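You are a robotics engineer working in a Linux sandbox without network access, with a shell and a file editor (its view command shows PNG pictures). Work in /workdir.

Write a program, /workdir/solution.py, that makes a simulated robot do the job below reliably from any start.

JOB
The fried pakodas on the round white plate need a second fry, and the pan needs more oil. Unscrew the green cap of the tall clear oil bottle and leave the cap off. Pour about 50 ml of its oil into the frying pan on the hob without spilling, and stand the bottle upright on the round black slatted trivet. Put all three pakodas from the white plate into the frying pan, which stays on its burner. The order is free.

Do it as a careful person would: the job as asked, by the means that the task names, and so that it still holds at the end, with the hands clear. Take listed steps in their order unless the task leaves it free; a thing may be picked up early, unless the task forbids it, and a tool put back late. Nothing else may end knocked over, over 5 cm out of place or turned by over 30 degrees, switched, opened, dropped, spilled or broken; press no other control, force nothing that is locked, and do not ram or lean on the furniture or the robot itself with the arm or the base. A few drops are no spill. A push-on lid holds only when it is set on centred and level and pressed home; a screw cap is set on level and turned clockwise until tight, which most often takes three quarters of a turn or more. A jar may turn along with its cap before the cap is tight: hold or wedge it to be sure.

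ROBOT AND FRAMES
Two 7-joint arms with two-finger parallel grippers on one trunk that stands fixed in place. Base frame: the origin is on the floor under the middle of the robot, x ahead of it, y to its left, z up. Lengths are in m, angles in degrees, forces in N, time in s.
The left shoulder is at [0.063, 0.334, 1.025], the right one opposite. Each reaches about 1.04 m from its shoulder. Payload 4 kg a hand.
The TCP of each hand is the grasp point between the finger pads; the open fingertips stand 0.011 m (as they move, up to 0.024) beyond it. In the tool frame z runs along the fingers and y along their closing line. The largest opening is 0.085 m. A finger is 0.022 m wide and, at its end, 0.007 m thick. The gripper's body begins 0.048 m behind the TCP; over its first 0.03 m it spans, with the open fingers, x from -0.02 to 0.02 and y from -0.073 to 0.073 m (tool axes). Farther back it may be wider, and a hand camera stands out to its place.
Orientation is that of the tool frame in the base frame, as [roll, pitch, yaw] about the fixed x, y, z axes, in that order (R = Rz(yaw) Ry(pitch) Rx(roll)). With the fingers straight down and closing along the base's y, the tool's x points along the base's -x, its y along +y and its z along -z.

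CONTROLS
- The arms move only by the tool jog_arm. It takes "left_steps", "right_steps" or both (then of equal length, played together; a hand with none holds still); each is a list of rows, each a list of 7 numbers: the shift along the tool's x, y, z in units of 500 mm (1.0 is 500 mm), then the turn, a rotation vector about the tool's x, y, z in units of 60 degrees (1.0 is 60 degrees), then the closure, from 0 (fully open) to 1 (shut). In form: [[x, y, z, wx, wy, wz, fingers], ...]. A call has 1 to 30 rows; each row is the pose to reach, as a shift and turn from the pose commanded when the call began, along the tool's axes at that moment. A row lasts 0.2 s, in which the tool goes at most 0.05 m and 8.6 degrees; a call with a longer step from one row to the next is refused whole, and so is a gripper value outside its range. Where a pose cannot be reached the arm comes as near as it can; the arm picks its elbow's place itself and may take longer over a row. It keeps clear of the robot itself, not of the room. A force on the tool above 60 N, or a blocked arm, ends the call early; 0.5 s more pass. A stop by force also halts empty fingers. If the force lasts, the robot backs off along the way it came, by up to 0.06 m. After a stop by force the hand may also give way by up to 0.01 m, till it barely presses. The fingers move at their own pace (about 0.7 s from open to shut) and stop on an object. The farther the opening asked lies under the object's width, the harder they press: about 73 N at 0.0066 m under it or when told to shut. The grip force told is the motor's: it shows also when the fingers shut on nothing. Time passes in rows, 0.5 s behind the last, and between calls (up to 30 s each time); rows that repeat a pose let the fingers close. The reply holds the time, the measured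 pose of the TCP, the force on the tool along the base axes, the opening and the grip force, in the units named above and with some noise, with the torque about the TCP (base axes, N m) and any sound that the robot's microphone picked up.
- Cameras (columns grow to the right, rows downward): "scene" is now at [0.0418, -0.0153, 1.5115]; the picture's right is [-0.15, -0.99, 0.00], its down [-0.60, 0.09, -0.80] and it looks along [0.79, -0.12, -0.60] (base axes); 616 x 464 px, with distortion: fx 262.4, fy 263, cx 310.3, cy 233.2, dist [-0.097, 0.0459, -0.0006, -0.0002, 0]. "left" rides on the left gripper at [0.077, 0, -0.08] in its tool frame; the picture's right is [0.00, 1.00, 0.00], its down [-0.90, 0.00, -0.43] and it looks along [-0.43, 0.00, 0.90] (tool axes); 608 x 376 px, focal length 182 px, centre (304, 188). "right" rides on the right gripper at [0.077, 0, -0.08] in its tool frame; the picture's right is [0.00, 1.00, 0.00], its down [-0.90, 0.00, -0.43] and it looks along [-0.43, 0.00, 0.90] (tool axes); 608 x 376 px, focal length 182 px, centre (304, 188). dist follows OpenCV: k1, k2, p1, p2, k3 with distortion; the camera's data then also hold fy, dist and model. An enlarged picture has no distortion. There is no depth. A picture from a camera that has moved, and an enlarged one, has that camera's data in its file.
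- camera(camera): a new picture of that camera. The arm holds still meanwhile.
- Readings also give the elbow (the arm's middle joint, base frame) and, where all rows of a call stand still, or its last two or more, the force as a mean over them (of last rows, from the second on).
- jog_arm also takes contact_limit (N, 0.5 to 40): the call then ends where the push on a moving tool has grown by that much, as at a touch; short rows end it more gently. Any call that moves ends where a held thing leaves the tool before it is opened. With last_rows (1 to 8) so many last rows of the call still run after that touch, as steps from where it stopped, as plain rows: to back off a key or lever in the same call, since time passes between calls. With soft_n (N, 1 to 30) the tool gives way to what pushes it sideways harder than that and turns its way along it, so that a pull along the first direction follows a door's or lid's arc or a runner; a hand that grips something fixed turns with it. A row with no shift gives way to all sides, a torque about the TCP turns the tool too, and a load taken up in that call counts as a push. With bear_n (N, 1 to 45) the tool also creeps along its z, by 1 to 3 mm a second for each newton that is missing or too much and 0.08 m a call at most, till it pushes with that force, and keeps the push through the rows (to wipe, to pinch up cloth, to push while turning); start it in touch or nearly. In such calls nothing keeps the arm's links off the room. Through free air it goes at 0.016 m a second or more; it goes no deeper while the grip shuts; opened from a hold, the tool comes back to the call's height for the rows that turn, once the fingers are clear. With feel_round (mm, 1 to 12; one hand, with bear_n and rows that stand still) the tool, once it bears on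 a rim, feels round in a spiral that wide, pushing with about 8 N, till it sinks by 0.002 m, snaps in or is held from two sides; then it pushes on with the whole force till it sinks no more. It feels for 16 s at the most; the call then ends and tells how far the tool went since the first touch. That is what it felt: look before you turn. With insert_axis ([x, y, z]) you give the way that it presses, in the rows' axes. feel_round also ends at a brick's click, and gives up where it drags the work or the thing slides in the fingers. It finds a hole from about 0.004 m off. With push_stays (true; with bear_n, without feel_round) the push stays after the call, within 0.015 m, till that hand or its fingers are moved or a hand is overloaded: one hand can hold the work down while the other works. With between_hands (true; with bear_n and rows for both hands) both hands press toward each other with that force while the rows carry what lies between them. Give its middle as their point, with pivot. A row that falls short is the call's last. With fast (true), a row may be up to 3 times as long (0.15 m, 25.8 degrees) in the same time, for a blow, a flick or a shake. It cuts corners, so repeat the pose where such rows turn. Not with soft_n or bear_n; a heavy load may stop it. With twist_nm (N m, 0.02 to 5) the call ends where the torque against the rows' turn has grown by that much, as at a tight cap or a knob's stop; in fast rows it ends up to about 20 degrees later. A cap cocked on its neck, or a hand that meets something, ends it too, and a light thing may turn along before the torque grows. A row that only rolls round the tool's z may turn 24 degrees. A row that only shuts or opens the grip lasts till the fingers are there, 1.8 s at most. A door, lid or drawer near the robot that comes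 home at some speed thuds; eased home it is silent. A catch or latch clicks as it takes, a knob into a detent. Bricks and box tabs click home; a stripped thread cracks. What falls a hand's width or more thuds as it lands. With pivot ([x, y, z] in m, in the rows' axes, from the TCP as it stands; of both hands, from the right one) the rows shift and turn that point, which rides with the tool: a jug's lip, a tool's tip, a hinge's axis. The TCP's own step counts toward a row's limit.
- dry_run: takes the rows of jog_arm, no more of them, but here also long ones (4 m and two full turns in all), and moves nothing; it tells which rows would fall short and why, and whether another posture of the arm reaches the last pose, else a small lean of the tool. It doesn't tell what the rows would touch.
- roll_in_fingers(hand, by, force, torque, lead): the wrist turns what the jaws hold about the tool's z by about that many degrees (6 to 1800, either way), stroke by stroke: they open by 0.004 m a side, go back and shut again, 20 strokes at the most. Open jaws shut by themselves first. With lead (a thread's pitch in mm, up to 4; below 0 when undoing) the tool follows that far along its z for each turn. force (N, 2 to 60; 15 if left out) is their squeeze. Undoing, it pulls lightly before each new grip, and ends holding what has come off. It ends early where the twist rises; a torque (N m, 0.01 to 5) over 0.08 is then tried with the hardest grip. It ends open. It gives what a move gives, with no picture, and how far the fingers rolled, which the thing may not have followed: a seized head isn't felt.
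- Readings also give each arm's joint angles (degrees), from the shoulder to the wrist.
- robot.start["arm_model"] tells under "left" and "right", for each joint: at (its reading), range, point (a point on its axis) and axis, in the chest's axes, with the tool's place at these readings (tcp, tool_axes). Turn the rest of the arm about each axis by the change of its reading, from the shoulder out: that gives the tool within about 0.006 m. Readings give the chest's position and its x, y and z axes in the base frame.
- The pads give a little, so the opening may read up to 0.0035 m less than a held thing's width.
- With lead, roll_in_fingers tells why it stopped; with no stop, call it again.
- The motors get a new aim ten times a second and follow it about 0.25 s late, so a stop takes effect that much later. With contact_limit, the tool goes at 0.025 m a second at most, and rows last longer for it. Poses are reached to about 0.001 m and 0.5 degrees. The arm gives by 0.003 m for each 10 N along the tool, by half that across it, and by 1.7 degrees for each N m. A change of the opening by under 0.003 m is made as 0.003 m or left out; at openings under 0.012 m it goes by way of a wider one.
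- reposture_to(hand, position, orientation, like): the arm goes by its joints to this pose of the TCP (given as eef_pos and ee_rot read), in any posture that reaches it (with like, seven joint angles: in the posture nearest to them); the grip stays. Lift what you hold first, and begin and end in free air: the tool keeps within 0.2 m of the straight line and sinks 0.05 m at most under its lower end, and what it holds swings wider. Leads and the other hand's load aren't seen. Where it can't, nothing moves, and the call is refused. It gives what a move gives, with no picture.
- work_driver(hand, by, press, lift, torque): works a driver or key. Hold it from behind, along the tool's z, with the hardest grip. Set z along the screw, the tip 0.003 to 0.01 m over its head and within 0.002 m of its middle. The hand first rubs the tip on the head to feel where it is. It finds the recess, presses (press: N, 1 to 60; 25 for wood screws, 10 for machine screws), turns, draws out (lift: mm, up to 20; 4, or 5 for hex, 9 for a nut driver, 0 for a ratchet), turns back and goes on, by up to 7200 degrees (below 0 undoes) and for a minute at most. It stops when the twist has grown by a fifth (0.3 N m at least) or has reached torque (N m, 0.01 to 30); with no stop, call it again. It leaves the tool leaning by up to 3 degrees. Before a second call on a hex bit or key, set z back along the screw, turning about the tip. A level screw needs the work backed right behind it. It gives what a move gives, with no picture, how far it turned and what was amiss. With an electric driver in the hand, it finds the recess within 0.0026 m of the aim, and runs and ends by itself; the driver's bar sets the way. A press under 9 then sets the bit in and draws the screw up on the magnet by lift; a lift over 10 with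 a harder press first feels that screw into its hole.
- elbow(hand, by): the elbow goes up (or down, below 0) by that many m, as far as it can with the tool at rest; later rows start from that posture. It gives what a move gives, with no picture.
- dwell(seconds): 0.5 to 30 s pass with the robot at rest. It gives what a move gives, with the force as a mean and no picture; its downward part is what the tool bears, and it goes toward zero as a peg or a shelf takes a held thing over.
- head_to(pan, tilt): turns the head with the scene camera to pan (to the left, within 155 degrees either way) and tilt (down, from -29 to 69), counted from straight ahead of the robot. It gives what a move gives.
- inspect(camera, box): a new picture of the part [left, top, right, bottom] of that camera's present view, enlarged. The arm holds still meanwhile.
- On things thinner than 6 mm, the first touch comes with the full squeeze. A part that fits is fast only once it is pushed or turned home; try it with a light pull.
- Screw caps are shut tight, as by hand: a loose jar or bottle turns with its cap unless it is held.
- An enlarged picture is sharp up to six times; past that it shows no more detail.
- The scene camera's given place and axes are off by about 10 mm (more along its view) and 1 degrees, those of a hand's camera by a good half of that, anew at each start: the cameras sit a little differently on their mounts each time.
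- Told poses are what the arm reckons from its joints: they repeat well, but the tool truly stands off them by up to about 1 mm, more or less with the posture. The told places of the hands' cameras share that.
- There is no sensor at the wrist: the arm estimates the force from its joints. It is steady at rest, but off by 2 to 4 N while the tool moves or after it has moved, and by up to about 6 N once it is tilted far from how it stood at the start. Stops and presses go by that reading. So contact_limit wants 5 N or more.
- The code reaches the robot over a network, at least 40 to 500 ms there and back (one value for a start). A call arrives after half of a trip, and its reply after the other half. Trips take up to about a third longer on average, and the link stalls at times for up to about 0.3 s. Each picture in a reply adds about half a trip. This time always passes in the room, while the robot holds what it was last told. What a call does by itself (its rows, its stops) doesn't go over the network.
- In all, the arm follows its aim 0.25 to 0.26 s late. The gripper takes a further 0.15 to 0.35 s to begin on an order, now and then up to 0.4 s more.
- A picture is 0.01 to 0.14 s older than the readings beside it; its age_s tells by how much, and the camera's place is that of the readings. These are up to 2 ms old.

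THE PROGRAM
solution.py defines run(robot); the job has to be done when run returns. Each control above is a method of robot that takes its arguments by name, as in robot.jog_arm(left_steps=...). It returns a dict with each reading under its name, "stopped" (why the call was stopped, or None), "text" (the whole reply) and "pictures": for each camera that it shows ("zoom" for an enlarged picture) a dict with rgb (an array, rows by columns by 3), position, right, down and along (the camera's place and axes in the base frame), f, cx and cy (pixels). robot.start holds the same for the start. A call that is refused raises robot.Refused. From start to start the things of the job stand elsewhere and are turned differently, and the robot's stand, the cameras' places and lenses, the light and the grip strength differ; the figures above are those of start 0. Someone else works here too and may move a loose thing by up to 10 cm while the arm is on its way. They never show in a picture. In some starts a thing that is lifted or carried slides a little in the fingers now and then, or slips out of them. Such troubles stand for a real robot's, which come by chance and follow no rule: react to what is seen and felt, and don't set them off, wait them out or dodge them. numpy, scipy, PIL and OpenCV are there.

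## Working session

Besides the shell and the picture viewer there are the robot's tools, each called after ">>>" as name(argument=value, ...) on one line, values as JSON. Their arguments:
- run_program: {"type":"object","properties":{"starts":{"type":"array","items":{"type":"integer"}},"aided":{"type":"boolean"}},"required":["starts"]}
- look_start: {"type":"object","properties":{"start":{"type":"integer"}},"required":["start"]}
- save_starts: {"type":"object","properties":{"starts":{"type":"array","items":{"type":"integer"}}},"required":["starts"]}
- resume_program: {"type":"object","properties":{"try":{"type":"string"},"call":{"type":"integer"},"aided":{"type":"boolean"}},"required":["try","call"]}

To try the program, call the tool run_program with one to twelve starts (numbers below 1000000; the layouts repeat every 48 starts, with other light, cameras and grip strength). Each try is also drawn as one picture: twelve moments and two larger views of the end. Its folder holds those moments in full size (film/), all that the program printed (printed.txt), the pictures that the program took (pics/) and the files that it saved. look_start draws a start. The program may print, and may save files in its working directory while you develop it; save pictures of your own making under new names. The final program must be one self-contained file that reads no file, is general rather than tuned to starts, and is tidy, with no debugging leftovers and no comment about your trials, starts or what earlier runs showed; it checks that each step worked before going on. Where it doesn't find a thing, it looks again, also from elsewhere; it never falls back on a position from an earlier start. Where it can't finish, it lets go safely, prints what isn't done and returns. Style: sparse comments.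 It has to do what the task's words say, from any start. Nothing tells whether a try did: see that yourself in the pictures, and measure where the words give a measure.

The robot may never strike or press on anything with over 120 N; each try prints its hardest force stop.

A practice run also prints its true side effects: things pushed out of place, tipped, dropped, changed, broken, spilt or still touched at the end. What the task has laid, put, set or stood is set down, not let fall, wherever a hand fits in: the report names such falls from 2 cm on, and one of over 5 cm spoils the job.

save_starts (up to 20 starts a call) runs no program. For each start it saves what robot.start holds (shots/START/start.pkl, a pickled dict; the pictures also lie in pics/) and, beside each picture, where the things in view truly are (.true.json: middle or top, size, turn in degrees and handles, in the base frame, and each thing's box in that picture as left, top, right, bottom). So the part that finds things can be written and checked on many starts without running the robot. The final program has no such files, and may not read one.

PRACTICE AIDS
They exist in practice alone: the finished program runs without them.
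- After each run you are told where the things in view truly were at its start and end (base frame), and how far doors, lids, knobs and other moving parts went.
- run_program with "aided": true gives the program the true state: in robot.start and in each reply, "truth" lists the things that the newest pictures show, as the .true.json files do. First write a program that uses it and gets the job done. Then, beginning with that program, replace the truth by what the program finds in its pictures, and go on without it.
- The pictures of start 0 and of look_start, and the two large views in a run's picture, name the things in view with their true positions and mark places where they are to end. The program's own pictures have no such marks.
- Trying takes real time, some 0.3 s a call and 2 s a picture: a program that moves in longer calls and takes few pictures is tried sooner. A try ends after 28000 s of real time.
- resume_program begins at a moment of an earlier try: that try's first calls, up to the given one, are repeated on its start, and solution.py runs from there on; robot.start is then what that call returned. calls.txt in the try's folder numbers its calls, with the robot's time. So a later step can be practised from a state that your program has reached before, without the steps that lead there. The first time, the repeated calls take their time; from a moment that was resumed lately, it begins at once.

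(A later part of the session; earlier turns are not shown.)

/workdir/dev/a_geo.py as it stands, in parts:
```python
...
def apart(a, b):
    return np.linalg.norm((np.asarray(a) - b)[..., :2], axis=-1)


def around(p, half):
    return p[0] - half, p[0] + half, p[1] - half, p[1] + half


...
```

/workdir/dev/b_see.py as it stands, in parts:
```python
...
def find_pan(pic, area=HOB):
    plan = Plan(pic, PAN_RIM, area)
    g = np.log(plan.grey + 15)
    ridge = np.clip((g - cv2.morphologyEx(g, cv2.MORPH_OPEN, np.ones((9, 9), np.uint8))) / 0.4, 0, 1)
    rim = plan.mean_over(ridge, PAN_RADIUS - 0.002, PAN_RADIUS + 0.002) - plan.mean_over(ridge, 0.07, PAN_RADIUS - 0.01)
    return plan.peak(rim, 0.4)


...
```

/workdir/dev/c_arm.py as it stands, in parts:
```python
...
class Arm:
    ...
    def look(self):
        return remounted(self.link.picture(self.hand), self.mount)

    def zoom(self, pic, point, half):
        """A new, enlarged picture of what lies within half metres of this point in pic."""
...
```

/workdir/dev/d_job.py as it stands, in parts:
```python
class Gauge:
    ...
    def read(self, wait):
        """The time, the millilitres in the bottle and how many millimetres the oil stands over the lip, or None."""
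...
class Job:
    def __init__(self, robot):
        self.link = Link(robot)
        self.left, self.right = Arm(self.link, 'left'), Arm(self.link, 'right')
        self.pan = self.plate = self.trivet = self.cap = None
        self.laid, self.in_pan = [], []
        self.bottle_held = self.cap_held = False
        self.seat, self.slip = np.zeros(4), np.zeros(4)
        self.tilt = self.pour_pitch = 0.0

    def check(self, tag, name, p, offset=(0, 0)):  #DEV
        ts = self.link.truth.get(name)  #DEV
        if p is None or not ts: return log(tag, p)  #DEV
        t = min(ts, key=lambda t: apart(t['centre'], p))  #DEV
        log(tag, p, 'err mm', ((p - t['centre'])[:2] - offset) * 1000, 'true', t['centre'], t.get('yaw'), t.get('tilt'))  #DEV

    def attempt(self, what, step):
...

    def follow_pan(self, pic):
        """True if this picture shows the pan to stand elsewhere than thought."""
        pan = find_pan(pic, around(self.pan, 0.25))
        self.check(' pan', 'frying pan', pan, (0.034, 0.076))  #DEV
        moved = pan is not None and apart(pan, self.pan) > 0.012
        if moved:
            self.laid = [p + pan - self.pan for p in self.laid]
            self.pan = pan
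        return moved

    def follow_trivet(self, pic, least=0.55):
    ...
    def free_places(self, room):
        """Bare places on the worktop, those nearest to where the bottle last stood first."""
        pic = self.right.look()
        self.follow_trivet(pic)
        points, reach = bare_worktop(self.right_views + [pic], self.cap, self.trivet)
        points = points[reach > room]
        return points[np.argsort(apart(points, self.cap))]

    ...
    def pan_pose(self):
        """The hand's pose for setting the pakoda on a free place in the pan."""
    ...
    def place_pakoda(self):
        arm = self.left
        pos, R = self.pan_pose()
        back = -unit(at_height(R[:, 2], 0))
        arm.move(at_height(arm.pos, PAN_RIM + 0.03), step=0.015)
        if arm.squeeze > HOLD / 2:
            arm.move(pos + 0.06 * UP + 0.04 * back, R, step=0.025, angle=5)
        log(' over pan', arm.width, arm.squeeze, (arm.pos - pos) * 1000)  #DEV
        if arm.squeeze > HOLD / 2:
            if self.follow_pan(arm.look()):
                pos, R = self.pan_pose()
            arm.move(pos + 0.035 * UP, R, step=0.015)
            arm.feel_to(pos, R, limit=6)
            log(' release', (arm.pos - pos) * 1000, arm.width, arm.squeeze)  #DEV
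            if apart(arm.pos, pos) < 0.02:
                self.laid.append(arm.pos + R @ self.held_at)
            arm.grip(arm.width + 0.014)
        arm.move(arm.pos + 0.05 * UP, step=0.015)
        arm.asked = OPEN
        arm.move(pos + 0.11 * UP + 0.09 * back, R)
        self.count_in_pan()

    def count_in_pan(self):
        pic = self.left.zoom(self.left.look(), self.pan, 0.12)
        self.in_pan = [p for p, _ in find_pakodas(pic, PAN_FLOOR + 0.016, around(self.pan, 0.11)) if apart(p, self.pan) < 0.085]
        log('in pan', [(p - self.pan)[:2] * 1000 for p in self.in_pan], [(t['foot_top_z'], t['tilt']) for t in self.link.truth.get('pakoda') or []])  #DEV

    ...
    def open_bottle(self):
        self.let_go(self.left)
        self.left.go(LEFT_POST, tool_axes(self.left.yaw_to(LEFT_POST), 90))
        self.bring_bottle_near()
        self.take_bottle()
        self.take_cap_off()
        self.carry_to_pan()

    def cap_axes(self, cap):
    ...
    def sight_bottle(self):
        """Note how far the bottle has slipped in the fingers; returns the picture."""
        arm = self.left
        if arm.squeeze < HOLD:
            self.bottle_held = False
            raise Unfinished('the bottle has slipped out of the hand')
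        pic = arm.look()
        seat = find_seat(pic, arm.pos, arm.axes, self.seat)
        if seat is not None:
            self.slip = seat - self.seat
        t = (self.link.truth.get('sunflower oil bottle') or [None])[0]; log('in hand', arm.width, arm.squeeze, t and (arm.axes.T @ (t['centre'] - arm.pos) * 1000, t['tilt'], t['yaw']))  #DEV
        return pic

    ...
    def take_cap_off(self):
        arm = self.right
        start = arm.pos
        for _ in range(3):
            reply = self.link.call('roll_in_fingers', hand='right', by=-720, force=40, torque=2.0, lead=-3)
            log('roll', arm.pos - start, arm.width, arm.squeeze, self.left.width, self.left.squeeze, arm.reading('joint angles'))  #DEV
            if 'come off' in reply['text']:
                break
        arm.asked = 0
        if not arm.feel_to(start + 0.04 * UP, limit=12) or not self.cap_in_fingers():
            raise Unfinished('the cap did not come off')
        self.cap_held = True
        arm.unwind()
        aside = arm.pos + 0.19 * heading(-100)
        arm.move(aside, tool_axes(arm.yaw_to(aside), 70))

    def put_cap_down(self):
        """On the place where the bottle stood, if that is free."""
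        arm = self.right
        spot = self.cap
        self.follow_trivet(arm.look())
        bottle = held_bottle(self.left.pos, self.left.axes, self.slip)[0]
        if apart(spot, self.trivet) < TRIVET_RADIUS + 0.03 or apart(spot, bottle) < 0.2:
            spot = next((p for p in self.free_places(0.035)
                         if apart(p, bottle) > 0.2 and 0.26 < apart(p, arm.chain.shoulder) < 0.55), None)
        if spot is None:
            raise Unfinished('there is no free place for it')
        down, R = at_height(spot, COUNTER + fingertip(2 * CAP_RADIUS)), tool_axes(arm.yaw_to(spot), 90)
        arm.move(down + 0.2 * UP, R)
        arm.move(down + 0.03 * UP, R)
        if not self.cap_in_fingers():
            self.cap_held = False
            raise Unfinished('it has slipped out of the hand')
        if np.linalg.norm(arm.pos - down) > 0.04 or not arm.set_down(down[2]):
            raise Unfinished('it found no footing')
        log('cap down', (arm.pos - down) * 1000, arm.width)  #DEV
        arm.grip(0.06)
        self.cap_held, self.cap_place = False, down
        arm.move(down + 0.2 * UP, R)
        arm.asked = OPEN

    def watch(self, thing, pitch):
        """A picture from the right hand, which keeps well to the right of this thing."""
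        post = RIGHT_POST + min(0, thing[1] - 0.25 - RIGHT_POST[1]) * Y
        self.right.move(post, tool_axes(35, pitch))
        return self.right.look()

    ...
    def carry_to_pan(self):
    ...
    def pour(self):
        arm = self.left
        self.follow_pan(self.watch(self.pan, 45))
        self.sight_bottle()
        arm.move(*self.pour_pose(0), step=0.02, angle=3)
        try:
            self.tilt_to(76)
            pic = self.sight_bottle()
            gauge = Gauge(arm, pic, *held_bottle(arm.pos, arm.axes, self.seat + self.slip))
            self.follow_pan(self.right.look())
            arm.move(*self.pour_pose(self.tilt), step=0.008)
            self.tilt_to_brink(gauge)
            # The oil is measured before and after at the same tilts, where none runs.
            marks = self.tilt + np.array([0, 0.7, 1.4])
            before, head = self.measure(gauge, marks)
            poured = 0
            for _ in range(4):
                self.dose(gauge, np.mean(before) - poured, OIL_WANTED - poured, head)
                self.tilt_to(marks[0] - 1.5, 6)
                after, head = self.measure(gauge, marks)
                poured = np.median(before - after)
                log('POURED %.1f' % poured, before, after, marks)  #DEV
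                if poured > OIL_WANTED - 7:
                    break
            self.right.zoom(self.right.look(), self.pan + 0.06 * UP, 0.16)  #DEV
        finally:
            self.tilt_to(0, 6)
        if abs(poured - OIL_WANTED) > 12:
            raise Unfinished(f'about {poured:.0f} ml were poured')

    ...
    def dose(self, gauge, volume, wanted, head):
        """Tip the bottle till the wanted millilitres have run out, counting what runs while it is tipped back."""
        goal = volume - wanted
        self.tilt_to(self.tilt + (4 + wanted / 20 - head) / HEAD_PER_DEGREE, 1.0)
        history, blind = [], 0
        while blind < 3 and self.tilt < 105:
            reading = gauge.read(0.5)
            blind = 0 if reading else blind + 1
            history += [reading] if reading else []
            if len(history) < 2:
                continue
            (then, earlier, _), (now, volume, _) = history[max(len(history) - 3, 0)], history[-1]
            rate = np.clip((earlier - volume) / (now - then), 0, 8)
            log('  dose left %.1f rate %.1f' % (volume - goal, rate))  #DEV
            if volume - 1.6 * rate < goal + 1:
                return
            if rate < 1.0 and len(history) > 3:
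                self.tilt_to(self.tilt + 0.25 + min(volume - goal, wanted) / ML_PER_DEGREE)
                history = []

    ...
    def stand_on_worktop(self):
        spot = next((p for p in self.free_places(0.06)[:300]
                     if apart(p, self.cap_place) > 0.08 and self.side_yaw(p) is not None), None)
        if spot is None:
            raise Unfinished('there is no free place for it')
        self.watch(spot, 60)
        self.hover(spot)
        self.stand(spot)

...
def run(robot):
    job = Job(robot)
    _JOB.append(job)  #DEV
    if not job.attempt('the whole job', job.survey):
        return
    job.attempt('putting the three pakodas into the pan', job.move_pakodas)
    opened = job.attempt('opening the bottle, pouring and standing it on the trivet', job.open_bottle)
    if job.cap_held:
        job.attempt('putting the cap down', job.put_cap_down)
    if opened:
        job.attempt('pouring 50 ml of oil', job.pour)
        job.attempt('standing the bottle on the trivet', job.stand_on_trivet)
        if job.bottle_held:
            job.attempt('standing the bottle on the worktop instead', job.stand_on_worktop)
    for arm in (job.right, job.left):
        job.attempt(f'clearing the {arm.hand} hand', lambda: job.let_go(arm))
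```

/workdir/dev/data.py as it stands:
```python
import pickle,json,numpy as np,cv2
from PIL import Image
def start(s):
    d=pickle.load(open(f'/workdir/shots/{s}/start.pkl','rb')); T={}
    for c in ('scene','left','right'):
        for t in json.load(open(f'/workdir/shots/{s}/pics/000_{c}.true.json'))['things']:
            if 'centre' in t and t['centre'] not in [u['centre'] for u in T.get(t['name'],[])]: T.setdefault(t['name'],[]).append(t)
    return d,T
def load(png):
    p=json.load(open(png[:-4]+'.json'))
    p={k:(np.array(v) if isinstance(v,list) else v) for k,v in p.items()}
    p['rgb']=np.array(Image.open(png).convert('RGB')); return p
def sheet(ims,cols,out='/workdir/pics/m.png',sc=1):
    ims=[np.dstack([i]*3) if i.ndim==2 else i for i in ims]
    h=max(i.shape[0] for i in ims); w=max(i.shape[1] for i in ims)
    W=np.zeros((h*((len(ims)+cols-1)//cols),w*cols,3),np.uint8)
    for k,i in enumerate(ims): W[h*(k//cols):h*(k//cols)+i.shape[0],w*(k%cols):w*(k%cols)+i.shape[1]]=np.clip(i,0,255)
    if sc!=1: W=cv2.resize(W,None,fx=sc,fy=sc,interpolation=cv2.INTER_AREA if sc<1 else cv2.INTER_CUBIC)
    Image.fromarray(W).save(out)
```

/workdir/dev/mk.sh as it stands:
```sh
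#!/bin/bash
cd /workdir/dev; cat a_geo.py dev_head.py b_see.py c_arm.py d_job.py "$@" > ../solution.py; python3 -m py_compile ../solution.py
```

```bash
cd /workdir/dev; python3 - <<'E'
s=open('d_job.py').read()
def rep(a,b,n=1):
    global s
    assert s.count(a)>=1,a
    s=s.replace(a,b)
rep('''    def follow_pan(self, pic):
        """True if this picture shows the pan to stand elsewhere than thought."""
        pan = find_pan(pic, around(self.pan, 0.25))
        self.check(' pan', 'frying pan', pan, (0.034, 0.076))  #DEV
        moved = pan is not None and apart(pan, self.pan) > 0.012
        if moved:
            self.laid = [p + pan - self.pan for p in self.laid]
            self.pan = pan
        return moved
''','''    def follow_pan(self, pic, tolerance=0.0):
        pan = find_pan(pic, around(self.pan, 0.22))
        self.check(' pan', 'frying pan', pan, (0.034, 0.076))  #DEV
        if pan is not None and apart(pan, self.pan) > tolerance:
            self.pan = pan
''')
rep('''            if self.follow_pan(arm.look()):
                pos, R = self.pan_pose()
''','''            self.follow_pan(arm.look(), 0.008)
            pos, R = self.pan_pose()
''')
rep('''        pic = self.left.zoom(self.left.look(), self.pan, 0.12)
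''','''        pic = self.left.zoom(self.left.look(), self.pan, 0.12)
        self.follow_pan(pic)
''')
rep("self.follow_pan(self.watch(self.pan, 45))","self.follow_pan(self.watch(self.pan, 45), 0.02)")
rep("            self.follow_pan(self.right.look())\n","")
rep("        self.take_cap_off()\n        self.carry_to_pan()\n","        self.take_cap_off()\n")
rep("self.cap_held, self.cap_place = False, down","self.cap, self.cap_held = down, False")
rep("apart(p, self.cap_place)","apart(p, self.cap)")
rep('"""Bare places on the worktop, those nearest to where the bottle last stood first."""','"""Bare places on the worktop, those nearest to the cap first."""')
rep('''    opened = job.attempt('opening the bottle, pouring and standing it on the trivet', job.open_bottle)
    if job.cap_held:
        job.attempt('putting the cap down', job.put_cap_down)
    if opened:
        job.attempt('pouring 50 ml of oil', job.pour)
        job.attempt('standing the bottle on the trivet', job.stand_on_trivet)
        if job.bottle_held:
            job.attempt('standing the bottle on the worktop instead', job.stand_on_worktop)
''','''    if job.attempt('opening the bottle, pouring and standing it on the trivet', job.open_bottle):
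        carried = job.attempt('taking the bottle to the pan and pouring', job.carry_to_pan)
        job.attempt('putting the cap down', job.put_cap_down)
        if carried:
            job.attempt('pouring 50 ml of oil', job.pour)
        if not job.attempt('standing the bottle on the trivet', job.stand_on_trivet) and job.bottle_held:
            job.attempt('standing the bottle on the worktop instead', job.stand_on_worktop)
''')
rep("self.bottle_held = self.cap_held = False","self.bottle_held = False")
rep("        self.cap_held = True\n","")
rep("            self.cap_held = False\n","")
rep("self.cap, self.cap_held = down, False","self.cap = down")
open('d_job.py','w').write(s)
E
cat > mock_extra.py <<'E'
import scipy.optimize as so
m.V=m.V0=V or m.rng.uniform(300,480)
thr=m.rng.normal(1.9,0.9); slope=m.rng.normal()*1.0
def level_of(foot,axes,V,S=S,so=so): return so.brentq(lambda l:S['oil_volume'](foot,axes,l)-V,foot[2]-0.1,foot[2]+0.3,xtol=2e-5)
def tick(dt,m=m,S=S,thr=thr,level_of=level_of):
    n=max(1,int(dt/0.15))
    for _ in range(n):
        if m.held['left'] and m.held['left'][0]=='bottle' and m.R['left'][2,0]<0.2:
            foot,axes=S['held_bottle'](m.p['left'],m.R['left'],np.zeros(4))
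            h=1000*(level_of(foot,axes,m.V)-(foot+axes@S['LIP'])[2])-thr
            m.hl=getattr(m,'hl',-5); m.hl+=(h-m.hl)*min(1,dt/n/0.35)
            if m.hl>0: m.V-=m.k*0.16*m.hl**2.5*dt/n; m.tpour=m.tpour or m.t
        m.t+=dt/n
    return (m.V0-m.V)*0.009025
m.tick=tick
oldfollow=m.follow
def follow(h,p,R,m=m,oldfollow=oldfollow):
    if h=='left': m.tmove=m.t; m.off=m.rng.normal()*3.5
    oldfollow(h,p,R)
m.follow=follow
def oil(pic,foot,axes,m=m,level_of=level_of,slope=slope):
    tilt=np.degrees(np.arccos(axes[2,0]))
    return level_of(foot,axes,m.V+m.off+slope*(tilt-88)+m.rng.normal()*(1.5+18*np.exp(-(m.t-m.tmove-0.7)/1.0)))
S.update(find_seat=lambda *a:np.zeros(4),find_oil_level=oil)
E
./mk.sh; time python3 mock.py 0 1 2 3 6 7 12 13 2>&1 | cut -c1-500
```

```text
0 t 440 after pour 71 calls 232 pics 91 V0 303 poured 56.4 inpan 3 off 0.001 [('attempt/open_bottle/take_cap_off/feel_to/move', 'right', [0.51, -0.41, 1.15], [-13, 21, -5, 61, 2, 99, 174], np.float64(0.0))] 
1 t 449 after pour 99 calls 259 pics 102 V0 471 poured 57.1 inpan 3 off 0.001  
2 t 416 after pour 58 calls 254 pics 100 V0 317 poured 51.6 inpan 3 off 0.000  
3 t 370 after pour 57 calls 240 pics 95 V0 405 poured 58.5 inpan 3 off 0.001  
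6 t 453 after pour 60 calls 243 pics 94 V0 367 poured 48.5 inpan 3 off 0.000  
7 t 433 after pour 67 calls 229 pics 90 V0 341 poured 49.5 inpan 3 off 0.001  
12 t 496 after pour 138 calls 340 pics 134 V0 332 poured 47.2 inpan 3 off 0.000  
13 t 502 after pour 72 calls 248 pics 97 V0 347 poured 46.9 inpan 3 off 0.000  
real	0m40.538s
user	1m16.614s
sys	0m0.177s
```

```bash
cd /workdir/dev; python3 mock.py 2>&1 | cut -c1-330 > /tmp/mock.txt; awk '{print $1,$3,$14,$16,$18}' /tmp/mock.txt | tr '\n' ';'; grep -v "off 0.00[0-9]  $" /tmp/mock.txt
```

```text
{60: 63: 926.0, 796.0, 653.0,;0 440 56.4 3 0.001;1 449 57.1 3 0.001;2 416 51.6 3 0.000;3 370 58.5 3 0.001;4 465 48.6 3 0.001;5 496 48.1 3 0.001;6 453 48.5 3 0.000;7 433 49.5 3 0.001;8 402 57.3 3 0.001;9 496 47.6 3 0.001;10 484 58.5 3 0.001;11 372 47.9 3 0.001;12 496 47.2 3 0.000;13 502 46.9 3 0.000;14 455 60.5 3 0.001;15 449 48.1 3 0.001;16 438 54.5 3 0.001;17 474 65.6 3 0.001;18 453 62.8 3 0.000;19 444 43.2 3 0.000;20 399 48.1 3 0.001;21 458 55.9 3 0.001;22 461 46.8 3 0.001;23 472 49.0 3 0.001;24 420 50.6 3 0.001;25 407 46.7 3 0.000;26 448 44.7 3 0.001;27 512 45.5 3 0.000;28 470 56.8 3 0.001;29 365 51.4 3 0.001;30 423 55.1 3 0.000;31 468 46.6 3 0.001;32 409 52.2 3 0.001;33 427 59.7 3 0.001;34 387 43.4 3 0.001;35 421 47.7 3 0.000;36 400 48.7 3 0.001;37 479 53.1 3 0.001;38 452 47.3 3 0.000;39 416 52.9 3 0.001;40 465 61.9 3 0.001;41 463 52.4 3 0.000;42 437 50.6 3 0.001;43 430 56.0 3 0.001;44 365 45.8 3 0.001;45 476 50.7 3 0.000;46 481 54.5 3 0.001;47 468 58.9 3 0.001;Not pouring   ;Not pouring   ;Not pouring   ;{60: 1161.0, 63: 1149.0, 66: 1130.0, 69: 1104.0, 72: 1066.0, 75: 1011.0, 78: 926.0, 81: 796.0, 84: 653.0, 87: 510.0, 90: 369.0, 93: 229.0, 96: 104.0, 99: 39.0}
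0 t 440 after pour 71 calls 232 pics 91 V0 303 poured 56.4 inpan 3 off 0.001 [('attempt/open_bottle/take_cap_off/feel_to/move', 'right', [0.51, -0.41, 1.15], [-13, 21, -5, 61, 2, 99, 174], np.float64(0.0))] 
8 t 402 after pour 71 calls 233 pics 90 V0 442 poured 57.3 inpan 3 off 0.001 [('attempt/open_bottle/take_cap_off/feel_to/move', 'right', [0.41, -0.21, 1.15], [5, 8, -17, 78, 2, 94, 175], np.float64(0.0))] 
28 t 470 after pour 79 calls 232 pics 91 V0 306 poured 56.8 inpan 3 off 0.001 [('attempt/open_bottle/take_cap_off/feel_to/move', 'right', [0.4, -0.24, 1.15], [1, 6, -17, 81, 2, 94, 174], np.float64(0.0))] 
Not done: pouring 50 ml of oil (about 65 ml were poured)
Not done: pouring 50 ml of oil (about 64 ml were poured)
Not done: pouring 50 ml of oil (about 66 ml were poured)
```

```bash
cd /workdir/dev; sed -i 's|(4 + wanted / 20 - head)|(3.2 + wanted / 20 - head)|' d_job.py; ./mk.sh; cp d_job.py old/d_job_030.py
```

```text
(no output)
```

>>> run_program(starts=[15,21,63,103,5,33,3,69,1,18,36,6], aided=true)

```text
start 15: the program ran to its end; ended at 580 s after 295 calls; force stops 0; side effects: pakoda broken; pakoda broken; picture: runs/030_start15/film.png
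truly, at the start (base frame, m): sunflower oil bottle middle [0.435, -0.448, 1.006], turned -157.0 degrees; frying pan middle [0.754, -0.126, 0.948], turned -114.0 degrees; trivet top [0.438, -0.259, 0.888], turned -110.0 degrees; pakoda middle [0.435, 0.27, 0.889], turned -90.0 degrees; pakoda middle [0.435, 0.19, 0.888], turned -90.0 degrees; pakoda middle [0.5, 0.23, 0.889], turned -90.0 degrees; lid middle [0.435, -0.448, 1.137], turned -156.0 degrees; trivet middle [0.438, -0.259, 0.879], turned -110.0 degrees; side plate middle [0.46, 0.23, 0.88], turned -90.0 degrees
truly, at the end (base frame, m): sunflower oil bottle middle [0.435, -0.26, 1.024], turned -161.0 degrees; frying pan middle [0.754, -0.126, 0.948], turned -114.0 degrees; pakoda middle [0.755, -0.029, 0.933], turned -20.0 degrees; pakoda middle [0.787, -0.08, 0.932], turned -20.0 degrees; trivet middle [0.438, -0.259, 0.879], turned -110.0 degrees; lid middle [0.435, -0.449, 0.879], turned 25.0 degrees; front left knob middle [0.638, -0.35, 0.904], turned to 160.0 degrees (shut 0.0, open 160.0); side plate middle [0.459, 0.231, 0.88], turned -90.0 degrees; middle knob middle [0.638, -0.506, 0.904], turned to 0.0 degrees (shut 0.0, open 160.0); back right knob middle [0.638, -0.584, 0.904], turned to 0.0 degrees (shut 0.0, open 160.0); back left knob middle [0.638, -0.428, 0.904], turned to 0.0 degrees (shut 0.0, open 160.0); front right knob middle [0.638, -0.662, 0.904], turned to 0.0 degrees (shut 0.0, open 160.0); large burner crown middle [0.776, -0.037, 0.895], turned -90.0 degrees
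truly, parts that move: back left knob turns from 0 (shut) to 160 (open) degrees: 0 at the start, 0 to 0 on the way, 0 at the end; front left knob turns from 0 (shut) to 160 (open) degrees: 160 at the start, 160 to 160 on the way, 160 at the end; middle knob turns from 0 (shut) to 160 (open) degrees: 0 at the start, 0 to 0 on the way, 0 at the end; back right knob turns from 0 (shut) to 160 (open) degrees: 0 at the start, 0 to 0 on the way, 0 at the end; top drawer slides from 0 (shut) to 475 (open) mm: 0 at the start, 0 to 0 on the way, 0 at the end; left hob cupboard door turns from 0 (shut) to 108 (open) degrees: 0 at the start, 0 to 0 on the way, 0 at the end; front right knob turns from 0 (shut) to 160 (open) degrees: 0 at the start, 0 to 0 on the way, 0 at the end

start 21: the program ran to its end; ended at 414 s after 251 calls; force stops 0; side effects: pakoda broken; picture: runs/030_start21/film.png
truly, at the start (base frame, m): sunflower oil bottle middle [0.346, -0.367, 1.006], turned 167.0 degrees; frying pan middle [0.754, -0.176, 0.948], turned -114.0 degrees; trivet top [0.452, -0.158, 0.888], turned -174.0 degrees; pakoda middle [0.435, 0.22, 0.889], turned -90.0 degrees; pakoda middle [0.435, 0.14, 0.888], turned -90.0 degrees; pakoda middle [0.5, 0.18, 0.889], turned -90.0 degrees; lid middle [0.346, -0.367, 1.137], turned 167.0 degrees; trivet middle [0.452, -0.158, 0.879], turned -174.0 degrees; side plate middle [0.46, 0.18, 0.88], turned -90.0 degrees
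truly, at the end (base frame, m): sunflower oil bottle middle [0.451, -0.159, 1.024], turned -170.0 degrees; frying pan middle [0.754, -0.176, 0.948], turned -114.0 degrees; pakoda middle [0.758, -0.078, 0.933], turned -23.0 degrees; pakoda middle [0.82, -0.081, 0.932], turned -13.0 degrees; pakoda middle [0.787, -0.134, 0.932], turned -33.0 degrees; trivet middle [0.452, -0.158, 0.879], turned -174.0 degrees; side plate middle [0.46, 0.18, 0.88], turned -90.0 degrees; lid middle [0.346, -0.368, 0.879], turned -13.0 degrees; large burner cap middle [0.776, -0.087, 0.905], turned -90.0 degrees; large burner crown middle [0.776, -0.087, 0.895], turned -90.0 degrees; front left knob middle [0.638, -0.4, 0.904], turned to 160.0 degrees (shut 0.0, open 160.0); back left knob middle [0.638, -0.478, 0.904], turned to 0.0 degrees (shut 0.0, open 160.0); middle knob middle [0.638, -0.556, 0.904], turned to 0.0 degrees (shut 0.0, open 160.0)
truly, parts that move: front left knob turns from 0 (shut) to 160 (open) degrees: 160 at the start, 160 to 160 on the way, 160 at the end; back left knob turns from 0 (shut) to 160 (open) degrees: 0 at the start, 0 to 0 on the way, 0 at the end; middle knob turns from 0 (shut) to 160 (open) degrees: 0 at the start, 0 to 0 on the way, 0 at the end; back right knob turns from 0 (shut) to 160 (open) degrees: 0 at the start, 0 to 0 on the way, 0 at the end; top drawer slides from 0 (shut) to 475 (open) mm: 0 at the start, 0 to 0 on the way, 0 at the end; left hob cupboard door turns from 0 (shut) to 108 (open) degrees: 0 at the start, 0 to 0 on the way, 0 at the end

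start 63: the program ran to its end; ended at 525 s after 297 calls; force stops 0; side effects: pakoda broken; pakoda broken; pakoda broken; picture: runs/030_start63/film.png
truly, at the start (base frame, m): sunflower oil bottle middle [0.435, -0.448, 1.006], turned -157.0 degrees; frying pan middle [0.754, -0.126, 0.948], turned -114.0 degrees; trivet top [0.438, -0.259, 0.888], turned -110.0 degrees; pakoda middle [0.435, 0.27, 0.889], turned -90.0 degrees; pakoda middle [0.435, 0.19, 0.888], turned -90.0 degrees; pakoda middle [0.5, 0.23, 0.889], turned -90.0 degrees; lid middle [0.435, -0.448, 1.137], turned -156.0 degrees; trivet middle [0.438, -0.259, 0.879], turned -110.0 degrees; side plate middle [0.46, 0.23, 0.88], turned -90.0 degrees
truly, at the end (base frame, m): sunflower oil bottle middle [0.44, -0.26, 1.024], turned -156.0 degrees; frying pan middle [0.754, -0.126, 0.948], turned -114.0 degrees; pakoda middle [0.794, -0.086, 0.932], turned -31.0 degrees; trivet middle [0.438, -0.259, 0.879], turned -110.0 degrees; lid middle [0.436, -0.449, 0.879], turned 25.0 degrees; front left knob middle [0.638, -0.35, 0.904], turned to 160.0 degrees (shut 0.0, open 160.0); middle knob middle [0.638, -0.506, 0.904], turned to 0.0 degrees (shut 0.0, open 160.0); side plate middle [0.458, 0.23, 0.88], turned -90.0 degrees; back right knob middle [0.638, -0.584, 0.904], turned to 0.0 degrees (shut 0.0, open 160.0); back left knob middle [0.638, -0.428, 0.904], turned to 0.0 degrees (shut 0.0, open 160.0); front right knob middle [0.638, -0.662, 0.904], turned to 0.0 degrees (shut 0.0, open 160.0); large burner crown middle [0.776, -0.037, 0.895], turned -90.0 degrees
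truly, parts that move: back left knob turns from 0 (shut) to 160 (open) degrees: 0 at the start, 0 to 0 on the way, 0 at the end; front left knob turns from 0 (shut) to 160 (open) degrees: 160 at the start, 160 to 160 on the way, 160 at the end; middle knob turns from 0 (shut) to 160 (open) degrees: 0 at the start, 0 to 0 on the way, 0 at the end; back right knob turns from 0 (shut) to 160 (open) degrees: 0 at the start, 0 to 0 on the way, 0 at the end; top drawer slides from 0 (shut) to 475 (open) mm: 0 at the start, 0 to 0 on the way, 0 at the end; left hob cupboard door turns from 0 (shut) to 108 (open) degrees: 0 at the start, 0 to 0 on the way, 0 at the end; front right knob turns from 0 (shut) to 160 (open) degrees: 0 at the start, 0 to 0 on the way, 0 at the end

start 103: the program ran to its end; ended at 509 s after 298 calls; force stops 0; side effects: pakoda broken; pakoda broken; pakoda broken; picture: runs/030_start103/film.png
truly, at the start (base frame, m): sunflower oil bottle middle [0.509, -0.381, 1.006], turned 179.0 degrees; frying pan middle [0.754, -0.126, 0.948], turned -114.0 degrees; trivet top [0.483, -0.07, 0.888], turned 155.0 degrees; pakoda middle [0.435, 0.27, 0.889], turned -90.0 degrees; pakoda middle [0.435, 0.19, 0.888], turned -90.0 degrees; pakoda middle [0.5, 0.23, 0.889], turned -90.0 degrees; lid middle [0.509, -0.381, 1.137], turned 179.0 degrees; side plate middle [0.46, 0.23, 0.88], turned -90.0 degrees; trivet middle [0.483, -0.07, 0.879], turned 155.0 degrees
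truly, at the end (base frame, m): sunflower oil bottle middle [0.482, -0.071, 1.024], turned -160.0 degrees; frying pan middle [0.754, -0.126, 0.948], turned -114.0 degrees; pakoda middle [0.759, -0.038, 0.932], turned 150.0 degrees; pakoda middle [0.818, -0.033, 0.932], turned -20.0 degrees; pakoda middle [0.793, -0.087, 0.932], turned -31.0 degrees; trivet middle [0.483, -0.07, 0.879], turned 155.0 degrees; side plate middle [0.46, 0.23, 0.88], turned -90.0 degrees; lid middle [0.509, -0.381, 0.879], turned -2.0 degrees; large burner cap middle [0.776, -0.037, 0.905], turned -90.0 degrees; large burner crown middle [0.776, -0.037, 0.895], turned -90.0 degrees; back left knob middle [0.638, -0.428, 0.904], turned to 0.0 degrees (shut 0.0, open 160.0); front left knob middle [0.638, -0.35, 0.904], turned to 160.0 degrees (shut 0.0, open 160.0); middle knob middle [0.638, -0.506, 0.904], turned to 0.0 degrees (shut 0.0, open 160.0); back right knob middle [0.638, -0.584, 0.904], turned to 0.0 degrees (shut 0.0, open 160.0)
truly, parts that move: back left knob turns from 0 (shut) to 160 (open) degrees: 0 at the start, 0 to 0 on the way, 0 at the end; front left knob turns from 0 (shut) to 160 (open) degrees: 160 at the start, 160 to 160 on the way, 160 at the end; middle knob turns from 0 (shut) to 160 (open) degrees: 0 at the start, 0 to 0 on the way, 0 at the end; back right knob turns from 0 (shut) to 160 (open) degrees: 0 at the start, 0 to 0 on the way, 0 at the end; top drawer slides from 0 (shut) to 475 (open) mm: 0 at the start, 0 to 0 on the way, 0 at the end; left hob cupboard door turns from 0 (shut) to 108 (open) degrees: 0 at the start, 0 to 0 on the way, 0 at the end; front right knob turns from 0 (shut) to 160 (open) degrees: 0 at the start, 0 to 0 on the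 way, 0 at the end

start 5: the program ran to its end; ended at 402 s after 260 calls; force stops 0; side effects: pakoda broken; picture: runs/030_start5/film.png
truly, at the start (base frame, m): sunflower oil bottle middle [0.549, -0.44, 1.006], turned 31.0 degrees; frying pan middle [0.804, -0.176, 0.948], turned -114.0 degrees; trivet top [0.514, -0.198, 0.888], turned 71.0 degrees; pakoda middle [0.485, 0.22, 0.889], turned -90.0 degrees; pakoda middle [0.485, 0.14, 0.888], turned -90.0 degrees; pakoda middle [0.55, 0.18, 0.889], turned -90.0 degrees; lid middle [0.549, -0.44, 1.137], turned 31.0 degrees; side plate middle [0.51, 0.18, 0.88], turned -90.0 degrees
truly, at the end (base frame, m): sunflower oil bottle middle [0.515, -0.199, 1.024], turned 16.0 degrees; frying pan middle [0.804, -0.176, 0.948], turned -114.0 degrees; pakoda middle [0.809, -0.082, 0.933], turned -22.0 degrees; pakoda middle [0.869, -0.082, 0.932], turned -17.0 degrees; pakoda middle [0.841, -0.133, 0.932], turned -35.0 degrees; trivet middle [0.514, -0.198, 0.879], turned 71.0 degrees; side plate middle [0.51, 0.18, 0.88], turned -90.0 degrees; lid middle [0.5, -0.431, 0.879], turned -148.0 degrees; large burner cap middle [0.826, -0.087, 0.905], turned -90.0 degrees; large burner crown middle [0.826, -0.087, 0.895], turned -90.0 degrees; back left knob middle [0.688, -0.478, 0.904], turned to 0.0 degrees (shut 0.0, open 160.0); front left knob middle [0.688, -0.4, 0.904], turned to 160.0 degrees (shut 0.0, open 160.0); middle knob middle [0.688, -0.556, 0.904], turned to 0.0 degrees (shut 0.0, open 160.0)
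truly, parts that move: front left knob turns from 0 (shut) to 160 (open) degrees: 160 at the start, 160 to 160 on the way, 160 at the end; back left knob turns from 0 (shut) to 160 (open) degrees: 0 at the start, 0 to 0 on the way, 0 at the end; middle knob turns from 0 (shut) to 160 (open) degrees: 0 at the start, 0 to 0 on the way, 0 at the end; top drawer slides from 0 (shut) to 475 (open) mm: 0 at the start, 0 to 0 on the way, 0 at the end; left hob cupboard door turns from 0 (shut) to 108 (open) degrees: 0 at the start, 0 to 0 on the way, 0 at the end; back right knob turns from 0 (shut) to 160 (open) degrees: 0 at the start, 0 to 0 on the way, 0 at the end; front right knob turns from 0 (shut) to 160 (open) degrees: 0 at the start, 0 to 0 on the way, 0 at the end

start 33: the program ran to its end; ended at 427 s after 241 calls; force stops 0; side effects: pakoda broken; picture: runs/030_start33/film.png
truly, at the start (base frame, m): sunflower oil bottle middle [0.355, -0.407, 1.006], turned 57.0 degrees; frying pan middle [0.754, -0.076, 0.948], turned -114.0 degrees; trivet top [0.476, -0.221, 0.888], turned 21.0 degrees; pakoda middle [0.435, 0.32, 0.889], turned -90.0 degrees; pakoda middle [0.435, 0.24, 0.888], turned -90.0 degrees; pakoda middle [0.5, 0.28, 0.889], turned -90.0 degrees; lid middle [0.355, -0.407, 1.137], turned 57.0 degrees; trivet middle [0.476, -0.221, 0.879], turned 21.0 degrees; side plate middle [0.46, 0.28, 0.88], turned -90.0 degrees
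truly, at the end (base frame, m): sunflower oil bottle middle [0.475, -0.221, 1.024], turned 114.0 degrees; frying pan middle [0.754, -0.076, 0.948], turned -114.0 degrees; pakoda middle [0.753, 0.02, 0.933], turned -17.0 degrees; pakoda middle [0.817, 0.021, 0.932], turned -14.0 degrees; pakoda middle [0.791, -0.034, 0.932], turned -28.0 degrees; trivet middle [0.476, -0.221, 0.879], turned 21.0 degrees; front left knob middle [0.638, -0.3, 0.904], turned to 160.0 degrees (shut 0.0, open 160.0); lid middle [0.357, -0.407, 0.879], turned -119.0 degrees; back left knob middle [0.638, -0.378, 0.904], turned to 0.0 degrees (shut 0.0, open 160.0); large burner crown middle [0.776, 0.013, 0.895], turned -90.0 degrees; middle knob middle [0.638, -0.456, 0.904], turned to 0.0 degrees (shut 0.0, open 160.0); side plate middle [0.458, 0.281, 0.88], turned -90.0 degrees; back right knob middle [0.638, -0.534, 0.904], turned to 0.0 degrees (shut 0.0, open 160.0); front right knob middle [0.638, -0.612, 0.904], turned to 0.0 degrees (shut 0.0, open 160.0)
truly, parts that move: middle knob turns from 0 (shut) to 160 (open) degrees: 0 at the start, 0 to 0 on the way, 0 at the end; back left knob turns from 0 (shut) to 160 (open) degrees: 0 at the start, 0 to 0 on the way, 0 at the end; back right knob turns from 0 (shut) to 160 (open) degrees: 0 at the start, 0 to 0 on the way, 0 at the end; front left knob turns from 0 (shut) to 160 (open) degrees: 160 at the start, 160 to 160 on the way, 160 at the end; front right knob turns from 0 (shut) to 160 (open) degrees: 0 at the start, 0 to 0 on the way, 0 at the end; top drawer slides from 0 (shut) to 475 (open) mm: 0 at the start, 0 to 0 on the way, 0 at the end; left hob cupboard door turns from 0 (shut) to 108 (open) degrees: 0 at the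 start, 0 to 0 on the way, 0 at the end

start 3: the program ran to its end; ended at 420 s after 236 calls; force stops 0; side effects: none; picture: runs/030_start3/film.png
truly, at the start (base frame, m): sunflower oil bottle middle [0.415, -0.327, 1.006], turned -111.0 degrees; frying pan middle [0.804, -0.126, 0.948], turned -114.0 degrees; trivet top [0.547, -0.062, 0.888], turned -119.0 degrees; pakoda middle [0.485, 0.27, 0.889], turned -90.0 degrees; pakoda middle [0.485, 0.19, 0.888], turned -90.0 degrees; pakoda middle [0.55, 0.23, 0.889], turned -90.0 degrees; lid middle [0.415, -0.327, 1.137], turned -111.0 degrees; side plate middle [0.51, 0.23, 0.88], turned -90.0 degrees; trivet middle [0.547, -0.062, 0.879], turned -119.0 degrees
truly, at the end (base frame, m): sunflower oil bottle middle [0.546, -0.062, 1.024], turned -71.0 degrees; frying pan middle [0.804, -0.126, 0.948], turned -114.0 degrees; pakoda middle [0.81, -0.032, 0.933], turned -20.0 degrees; pakoda middle [0.869, -0.031, 0.932], turned -13.0 degrees; pakoda middle [0.846, -0.085, 0.932], turned -29.0 degrees; trivet middle [0.547, -0.062, 0.879], turned -119.0 degrees; side plate middle [0.509, 0.229, 0.88], turned -90.0 degrees; lid middle [0.414, -0.328, 0.879], turned 70.0 degrees; large burner cap middle [0.826, -0.037, 0.905], turned -90.0 degrees; large burner crown middle [0.826, -0.037, 0.895], turned -90.0 degrees; back left knob middle [0.688, -0.428, 0.904], turned to 0.0 degrees (shut 0.0, open 160.0); front left knob middle [0.688, -0.35, 0.904], turned to 160.0 degrees (shut 0.0, open 160.0); middle knob middle [0.688, -0.506, 0.904], turned to 0.0 degrees (shut 0.0, open 160.0)
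truly, parts that move: back left knob turns from 0 (shut) to 160 (open) degrees: 0 at the start, 0 to 0 on the way, 0 at the end; front left knob turns from 0 (shut) to 160 (open) degrees: 160 at the start, 160 to 160 on the way, 160 at the end; middle knob turns from 0 (shut) to 160 (open) degrees: 0 at the start, 0 to 0 on the way, 0 at the end; back right knob turns from 0 (shut) to 160 (open) degrees: 0 at the start, 0 to 0 on the way, 0 at the end; top drawer slides from 0 (shut) to 475 (open) mm: 0 at the start, 0 to 0 on the way, 0 at the end; left hob cupboard door turns from 0 (shut) to 108 (open) degrees: 0 at the start, 0 to 0 on the way, 0 at the end; front right knob turns from 0 (shut) to 160 (open) degrees: 0 at the start, 0 to 0 on the way, 0 at the end

start 69: the program ran to its end; ended at 388 s after 240 calls; force stops 0; side effects: none; picture: runs/030_start69/film.png
truly, at the start (base frame, m): sunflower oil bottle middle [0.346, -0.367, 1.006], turned 167.0 degrees; frying pan middle [0.754, -0.176, 0.948], turned -114.0 degrees; trivet top [0.452, -0.158, 0.888], turned -174.0 degrees; pakoda middle [0.435, 0.22, 0.889], turned -90.0 degrees; pakoda middle [0.435, 0.14, 0.888], turned -90.0 degrees; pakoda middle [0.5, 0.18, 0.889], turned -90.0 degrees; lid middle [0.346, -0.367, 1.137], turned 167.0 degrees; side plate middle [0.46, 0.18, 0.88], turned -90.0 degrees; trivet middle [0.452, -0.158, 0.879], turned -174.0 degrees
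truly, at the end (base frame, m): sunflower oil bottle middle [0.453, -0.157, 1.024], turned -170.0 degrees; frying pan middle [0.754, -0.176, 0.948], turned -114.0 degrees; pakoda middle [0.761, -0.08, 0.933], turned -25.0 degrees; pakoda middle [0.821, -0.084, 0.932], turned -19.0 degrees; pakoda middle [0.794, -0.136, 0.932], turned -37.0 degrees; trivet middle [0.452, -0.158, 0.879], turned -174.0 degrees; side plate middle [0.46, 0.18, 0.88], turned -90.0 degrees; lid middle [0.346, -0.367, 0.879], turned -13.0 degrees; large burner cap middle [0.776, -0.087, 0.905], turned -90.0 degrees; large burner crown middle [0.776, -0.087, 0.895], turned -90.0 degrees; front left knob middle [0.638, -0.4, 0.904], turned to 160.0 degrees (shut 0.0, open 160.0); back left knob middle [0.638, -0.478, 0.904], turned to 0.0 degrees (shut 0.0, open 160.0); middle knob middle [0.638, -0.556, 0.904], turned to 0.0 degrees (shut 0.0, open 160.0)
truly, parts that move: front left knob turns from 0 (shut) to 160 (open) degrees: 160 at the start, 160 to 160 on the way, 160 at the end; back left knob turns from 0 (shut) to 160 (open) degrees: 0 at the start, 0 to 0 on the way, 0 at the end; middle knob turns from 0 (shut) to 160 (open) degrees: 0 at the start, 0 to 0 on the way, 0 at the end; back right knob turns from 0 (shut) to 160 (open) degrees: 0 at the start, 0 to 0 on the way, 0 at the end; top drawer slides from 0 (shut) to 475 (open) mm: 0 at the start, 0 to 0 on the way, 0 at the end; left hob cupboard door turns from 0 (shut) to 108 (open) degrees: 0 at the start, 0 to 0 on the way, 0 at the end

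start 1: the program ran to its end; ended at 376 s after 237 calls; force stops 0; side effects: none; picture: runs/030_start1/film.png
truly, at the start (base frame, m): sunflower oil bottle middle [0.449, -0.299, 1.006], turned 147.0 degrees; frying pan middle [0.804, -0.126, 0.948], turned -114.0 degrees; trivet top [0.471, -0.018, 0.888], turned -108.0 degrees; pakoda middle [0.485, 0.27, 0.889], turned -90.0 degrees; pakoda middle [0.485, 0.19, 0.888], turned -90.0 degrees; pakoda middle [0.55, 0.23, 0.889], turned -90.0 degrees; lid middle [0.449, -0.299, 1.137], turned 147.0 degrees; side plate middle [0.51, 0.23, 0.88], turned -90.0 degrees; trivet middle [0.471, -0.018, 0.879], turned -108.0 degrees
truly, at the end (base frame, m): sunflower oil bottle middle [0.472, -0.016, 1.024], turned 109.0 degrees; frying pan middle [0.804, -0.126, 0.948], turned -114.0 degrees; trivet top [0.471, -0.018, 0.888], turned -108.0 degrees; pakoda middle [0.804, -0.031, 0.933], turned -10.0 degrees; pakoda middle [0.866, -0.032, 0.932], turned -20.0 degrees; side plate middle [0.51, 0.23, 0.88], turned -90.0 degrees; trivet middle [0.471, -0.018, 0.879], turned -108.0 degrees; lid middle [0.451, -0.299, 0.879], turned -33.0 degrees; back left knob middle [0.688, -0.428, 0.904], turned to 0.0 degrees (shut 0.0, open 160.0); front left knob middle [0.688, -0.35, 0.904], turned to 160.0 degrees (shut 0.0, open 160.0); middle knob middle [0.688, -0.506, 0.904], turned to 0.0 degrees (shut 0.0, open 160.0)
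truly, parts that move: back left knob turns from 0 (shut) to 160 (open) degrees: 0 at the start, 0 to 0 on the way, 0 at the end; front left knob turns from 0 (shut) to 160 (open) degrees: 160 at the start, 160 to 160 on the way, 160 at the end; middle knob turns from 0 (shut) to 160 (open) degrees: 0 at the start, 0 to 0 on the way, 0 at the end; back right knob turns from 0 (shut) to 160 (open) degrees: 0 at the start, 0 to 0 on the way, 0 at the end; top drawer slides from 0 (shut) to 475 (open) mm: 0 at the start, 0 to 0 on the way, 0 at the end; left hob cupboard door turns from 0 (shut) to 108 (open) degrees: 0 at the start, 0 to 0 on the way, 0 at the end; front right knob turns from 0 (shut) to 160 (open) degrees: 0 at the start, 0 to 0 on the way, 0 at the end

start 18: the program ran to its end; ended at 423 s after 276 calls; force stops 0; side effects: none; picture: runs/030_start18/film.png
truly, at the start (base frame, m): sunflower oil bottle middle [0.525, -0.524, 1.006], turned 152.0 degrees; frying pan middle [0.804, -0.176, 0.948], turned -114.0 degrees; trivet top [0.511, -0.071, 0.888], turned 34.0 degrees; pakoda middle [0.485, 0.22, 0.889], turned -90.0 degrees; pakoda middle [0.485, 0.14, 0.888], turned -90.0 degrees; pakoda middle [0.55, 0.18, 0.889], turned -90.0 degrees; lid middle [0.525, -0.524, 1.137], turned 152.0 degrees; side plate middle [0.51, 0.18, 0.88], turned -90.0 degrees; trivet middle [0.511, -0.071, 0.879], turned 34.0 degrees
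truly, at the end (base frame, m): sunflower oil bottle middle [0.512, -0.068, 1.024], turned 114.0 degrees; frying pan middle [0.804, -0.176, 0.948], turned -114.0 degrees; pakoda middle [0.811, -0.081, 0.933], turned -20.0 degrees; pakoda middle [0.87, -0.082, 0.932], turned -12.0 degrees; pakoda middle [0.845, -0.135, 0.932], turned -30.0 degrees; side plate middle [0.509, 0.179, 0.88], turned -90.0 degrees; trivet middle [0.511, -0.071, 0.879], turned 34.0 degrees; lid middle [0.48, -0.51, 0.879], turned -24.0 degrees; large burner cap middle [0.826, -0.087, 0.905], turned -90.0 degrees; large burner crown middle [0.826, -0.087, 0.895], turned -90.0 degrees; front left knob middle [0.688, -0.4, 0.904], turned to 160.0 degrees (shut 0.0, open 160.0); back left knob middle [0.688, -0.478, 0.904], turned to 0.0 degrees (shut 0.0, open 160.0); middle knob middle [0.688, -0.556, 0.904], turned to 0.0 degrees (shut 0.0, open 160.0); batter bowl middle [0.78, 0.355, 0.911], turned -90.0 degrees
truly, parts that move: front left knob turns from 0 (shut) to 160 (open) degrees: 160 at the start, 160 to 160 on the way, 160 at the end; back left knob turns from 0 (shut) to 160 (open) degrees: 0 at the start, 0 to 0 on the way, 0 at the end; middle knob turns from 0 (shut) to 160 (open) degrees: 0 at the start, 0 to 0 on the way, 0 at the end; top drawer slides from 0 (shut) to 475 (open) mm: 0 at the start, 0 to 0 on the way, 0 at the end; left hob cupboard door turns from 0 (shut) to 108 (open) degrees: 0 at the start, 0 to 0 on the way, 0 at the end; back right knob turns from 0 (shut) to 160 (open) degrees: 0 at the start, 0 to 0 on the way, 0 at the end; front right knob turns from 0 (shut) to 160 (open) degrees: 0 at the start, 0 to 0 on the way, 0 at the end

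start 36: the program ran to its end; ended at 494 s after 266 calls; force stops 0; side effects: none; picture: runs/030_start36/film.png
truly, at the start (base frame, m): sunflower oil bottle middle [0.564, -0.453, 1.006], turned -72.0 degrees; frying pan middle [0.854, -0.176, 0.948], turned -114.0 degrees; trivet top [0.581, -0.123, 0.888], turned -113.0 degrees; pakoda middle [0.535, 0.22, 0.889], turned -90.0 degrees; pakoda middle [0.535, 0.14, 0.888], turned -90.0 degrees; pakoda middle [0.6, 0.18, 0.889], turned -90.0 degrees; lid middle [0.564, -0.453, 1.137], turned -72.0 degrees; side plate middle [0.56, 0.18, 0.88], turned -90.0 degrees
truly, at the end (base frame, m): sunflower oil bottle middle [0.583, -0.128, 1.024], turned -74.0 degrees; frying pan middle [0.854, -0.176, 0.948], turned -114.0 degrees; trivet top [0.581, -0.123, 0.888], turned -113.0 degrees; pakoda middle [0.861, -0.083, 0.933], turned -18.0 degrees; pakoda middle [0.918, -0.08, 0.932], turned -1.0 degrees; pakoda middle [0.903, -0.137, 0.932], turned -26.0 degrees; trivet middle [0.581, -0.123, 0.879], turned -113.0 degrees; side plate middle [0.559, 0.181, 0.88], turned -91.0 degrees; lid middle [0.498, -0.43, 0.879], turned 112.0 degrees; large burner cap middle [0.876, -0.087, 0.905], turned -90.0 degrees; large burner crown middle [0.876, -0.087, 0.895], turned -90.0 degrees
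truly, parts that move: front left knob turns from 0 (shut) to 160 (open) degrees: 160 at the start, 160 to 160 on the way, 160 at the end; back left knob turns from 0 (shut) to 160 (open) degrees: 0 at the start, 0 to 0 on the way, 0 at the end; middle knob turns from 0 (shut) to 160 (open) degrees: 0 at the start, 0 to 0 on the way, 0 at the end; top drawer slides from 0 (shut) to 475 (open) mm: 0 at the start, 0 to 0 on the way, 0 at the end; left hob cupboard door turns from 0 (shut) to 108 (open) degrees: 0 at the start, 0 to 0 on the way, 0 at the end; back right knob turns from 0 (shut) to 160 (open) degrees: 0 at the start, 0 to 0 on the way, 0 at the end; front right knob turns from 0 (shut) to 160 (open) degrees: 0 at the start, 0 to 0 on the way, 0 at the end
Not done: pouring 50 ml of oil (about 67 ml were poured)

start 6: the program ran to its end; ended at 521 s after 258 calls; force stops 0; side effects: none; picture: runs/030_start6/film.png
truly, at the start (base frame, m): sunflower oil bottle middle [0.647, -0.511, 1.006], turned -68.0 degrees; frying pan middle [0.854, -0.176, 0.948], turned -114.0 degrees; trivet top [0.595, -0.267, 0.888], turned -177.0 degrees; pakoda middle [0.535, 0.22, 0.889], turned -90.0 degrees; pakoda middle [0.535, 0.14, 0.888], turned -90.0 degrees; pakoda middle [0.6, 0.18, 0.889], turned -90.0 degrees; lid middle [0.647, -0.511, 1.137], turned -68.0 degrees; side plate middle [0.56, 0.18, 0.88], turned -90.0 degrees
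truly, at the end (base frame, m): sunflower oil bottle middle [0.594, -0.268, 1.024], turned -68.0 degrees; frying pan middle [0.854, -0.176, 0.948], turned -114.0 degrees; pakoda middle [0.865, -0.083, 0.933], turned -17.0 degrees; pakoda middle [0.924, -0.082, 0.932], turned -3.0 degrees; pakoda middle [0.902, -0.134, 0.932], turned -27.0 degrees; trivet middle [0.595, -0.267, 0.879], turned -177.0 degrees; side plate middle [0.56, 0.18, 0.88], turned -90.0 degrees; large burner cap middle [0.876, -0.087, 0.905], turned -90.0 degrees; front left knob middle [0.738, -0.4, 0.904], turned to 160.0 degrees (shut 0.0, open 160.0); lid middle [0.489, -0.469, 0.879], turned 112.0 degrees; large burner crown middle [0.876, -0.087, 0.895], turned -90.0 degrees; back left knob middle [0.738, -0.478, 0.904], turned to 0.0 degrees (shut 0.0, open 160.0)
truly, parts that move: front left knob turns from 0 (shut) to 160 (open) degrees: 160 at the start, 160 to 160 on the way, 160 at the end; back left knob turns from 0 (shut) to 160 (open) degrees: 0 at the start, 0 to 0 on the way, 0 at the end; middle knob turns from 0 (shut) to 160 (open) degrees: 0 at the start, 0 to 0 on the way, 0 at the end; top drawer slides from 0 (shut) to 475 (open) mm: 0 at the start, 0 to 0 on the way, 0 at the end; left hob cupboard door turns from 0 (shut) to 108 (open) degrees: 0 at the start, 0 to 0 on the way, 0 at the end; front right knob turns from 0 (shut) to 160 (open) degrees: 0 at the start, 0 to 0 on the way, 0 at the end; back right knob turns from 0 (shut) to 160 (open) degrees: 0 at the start, 0 to 0 on the way, 0 at the end
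```

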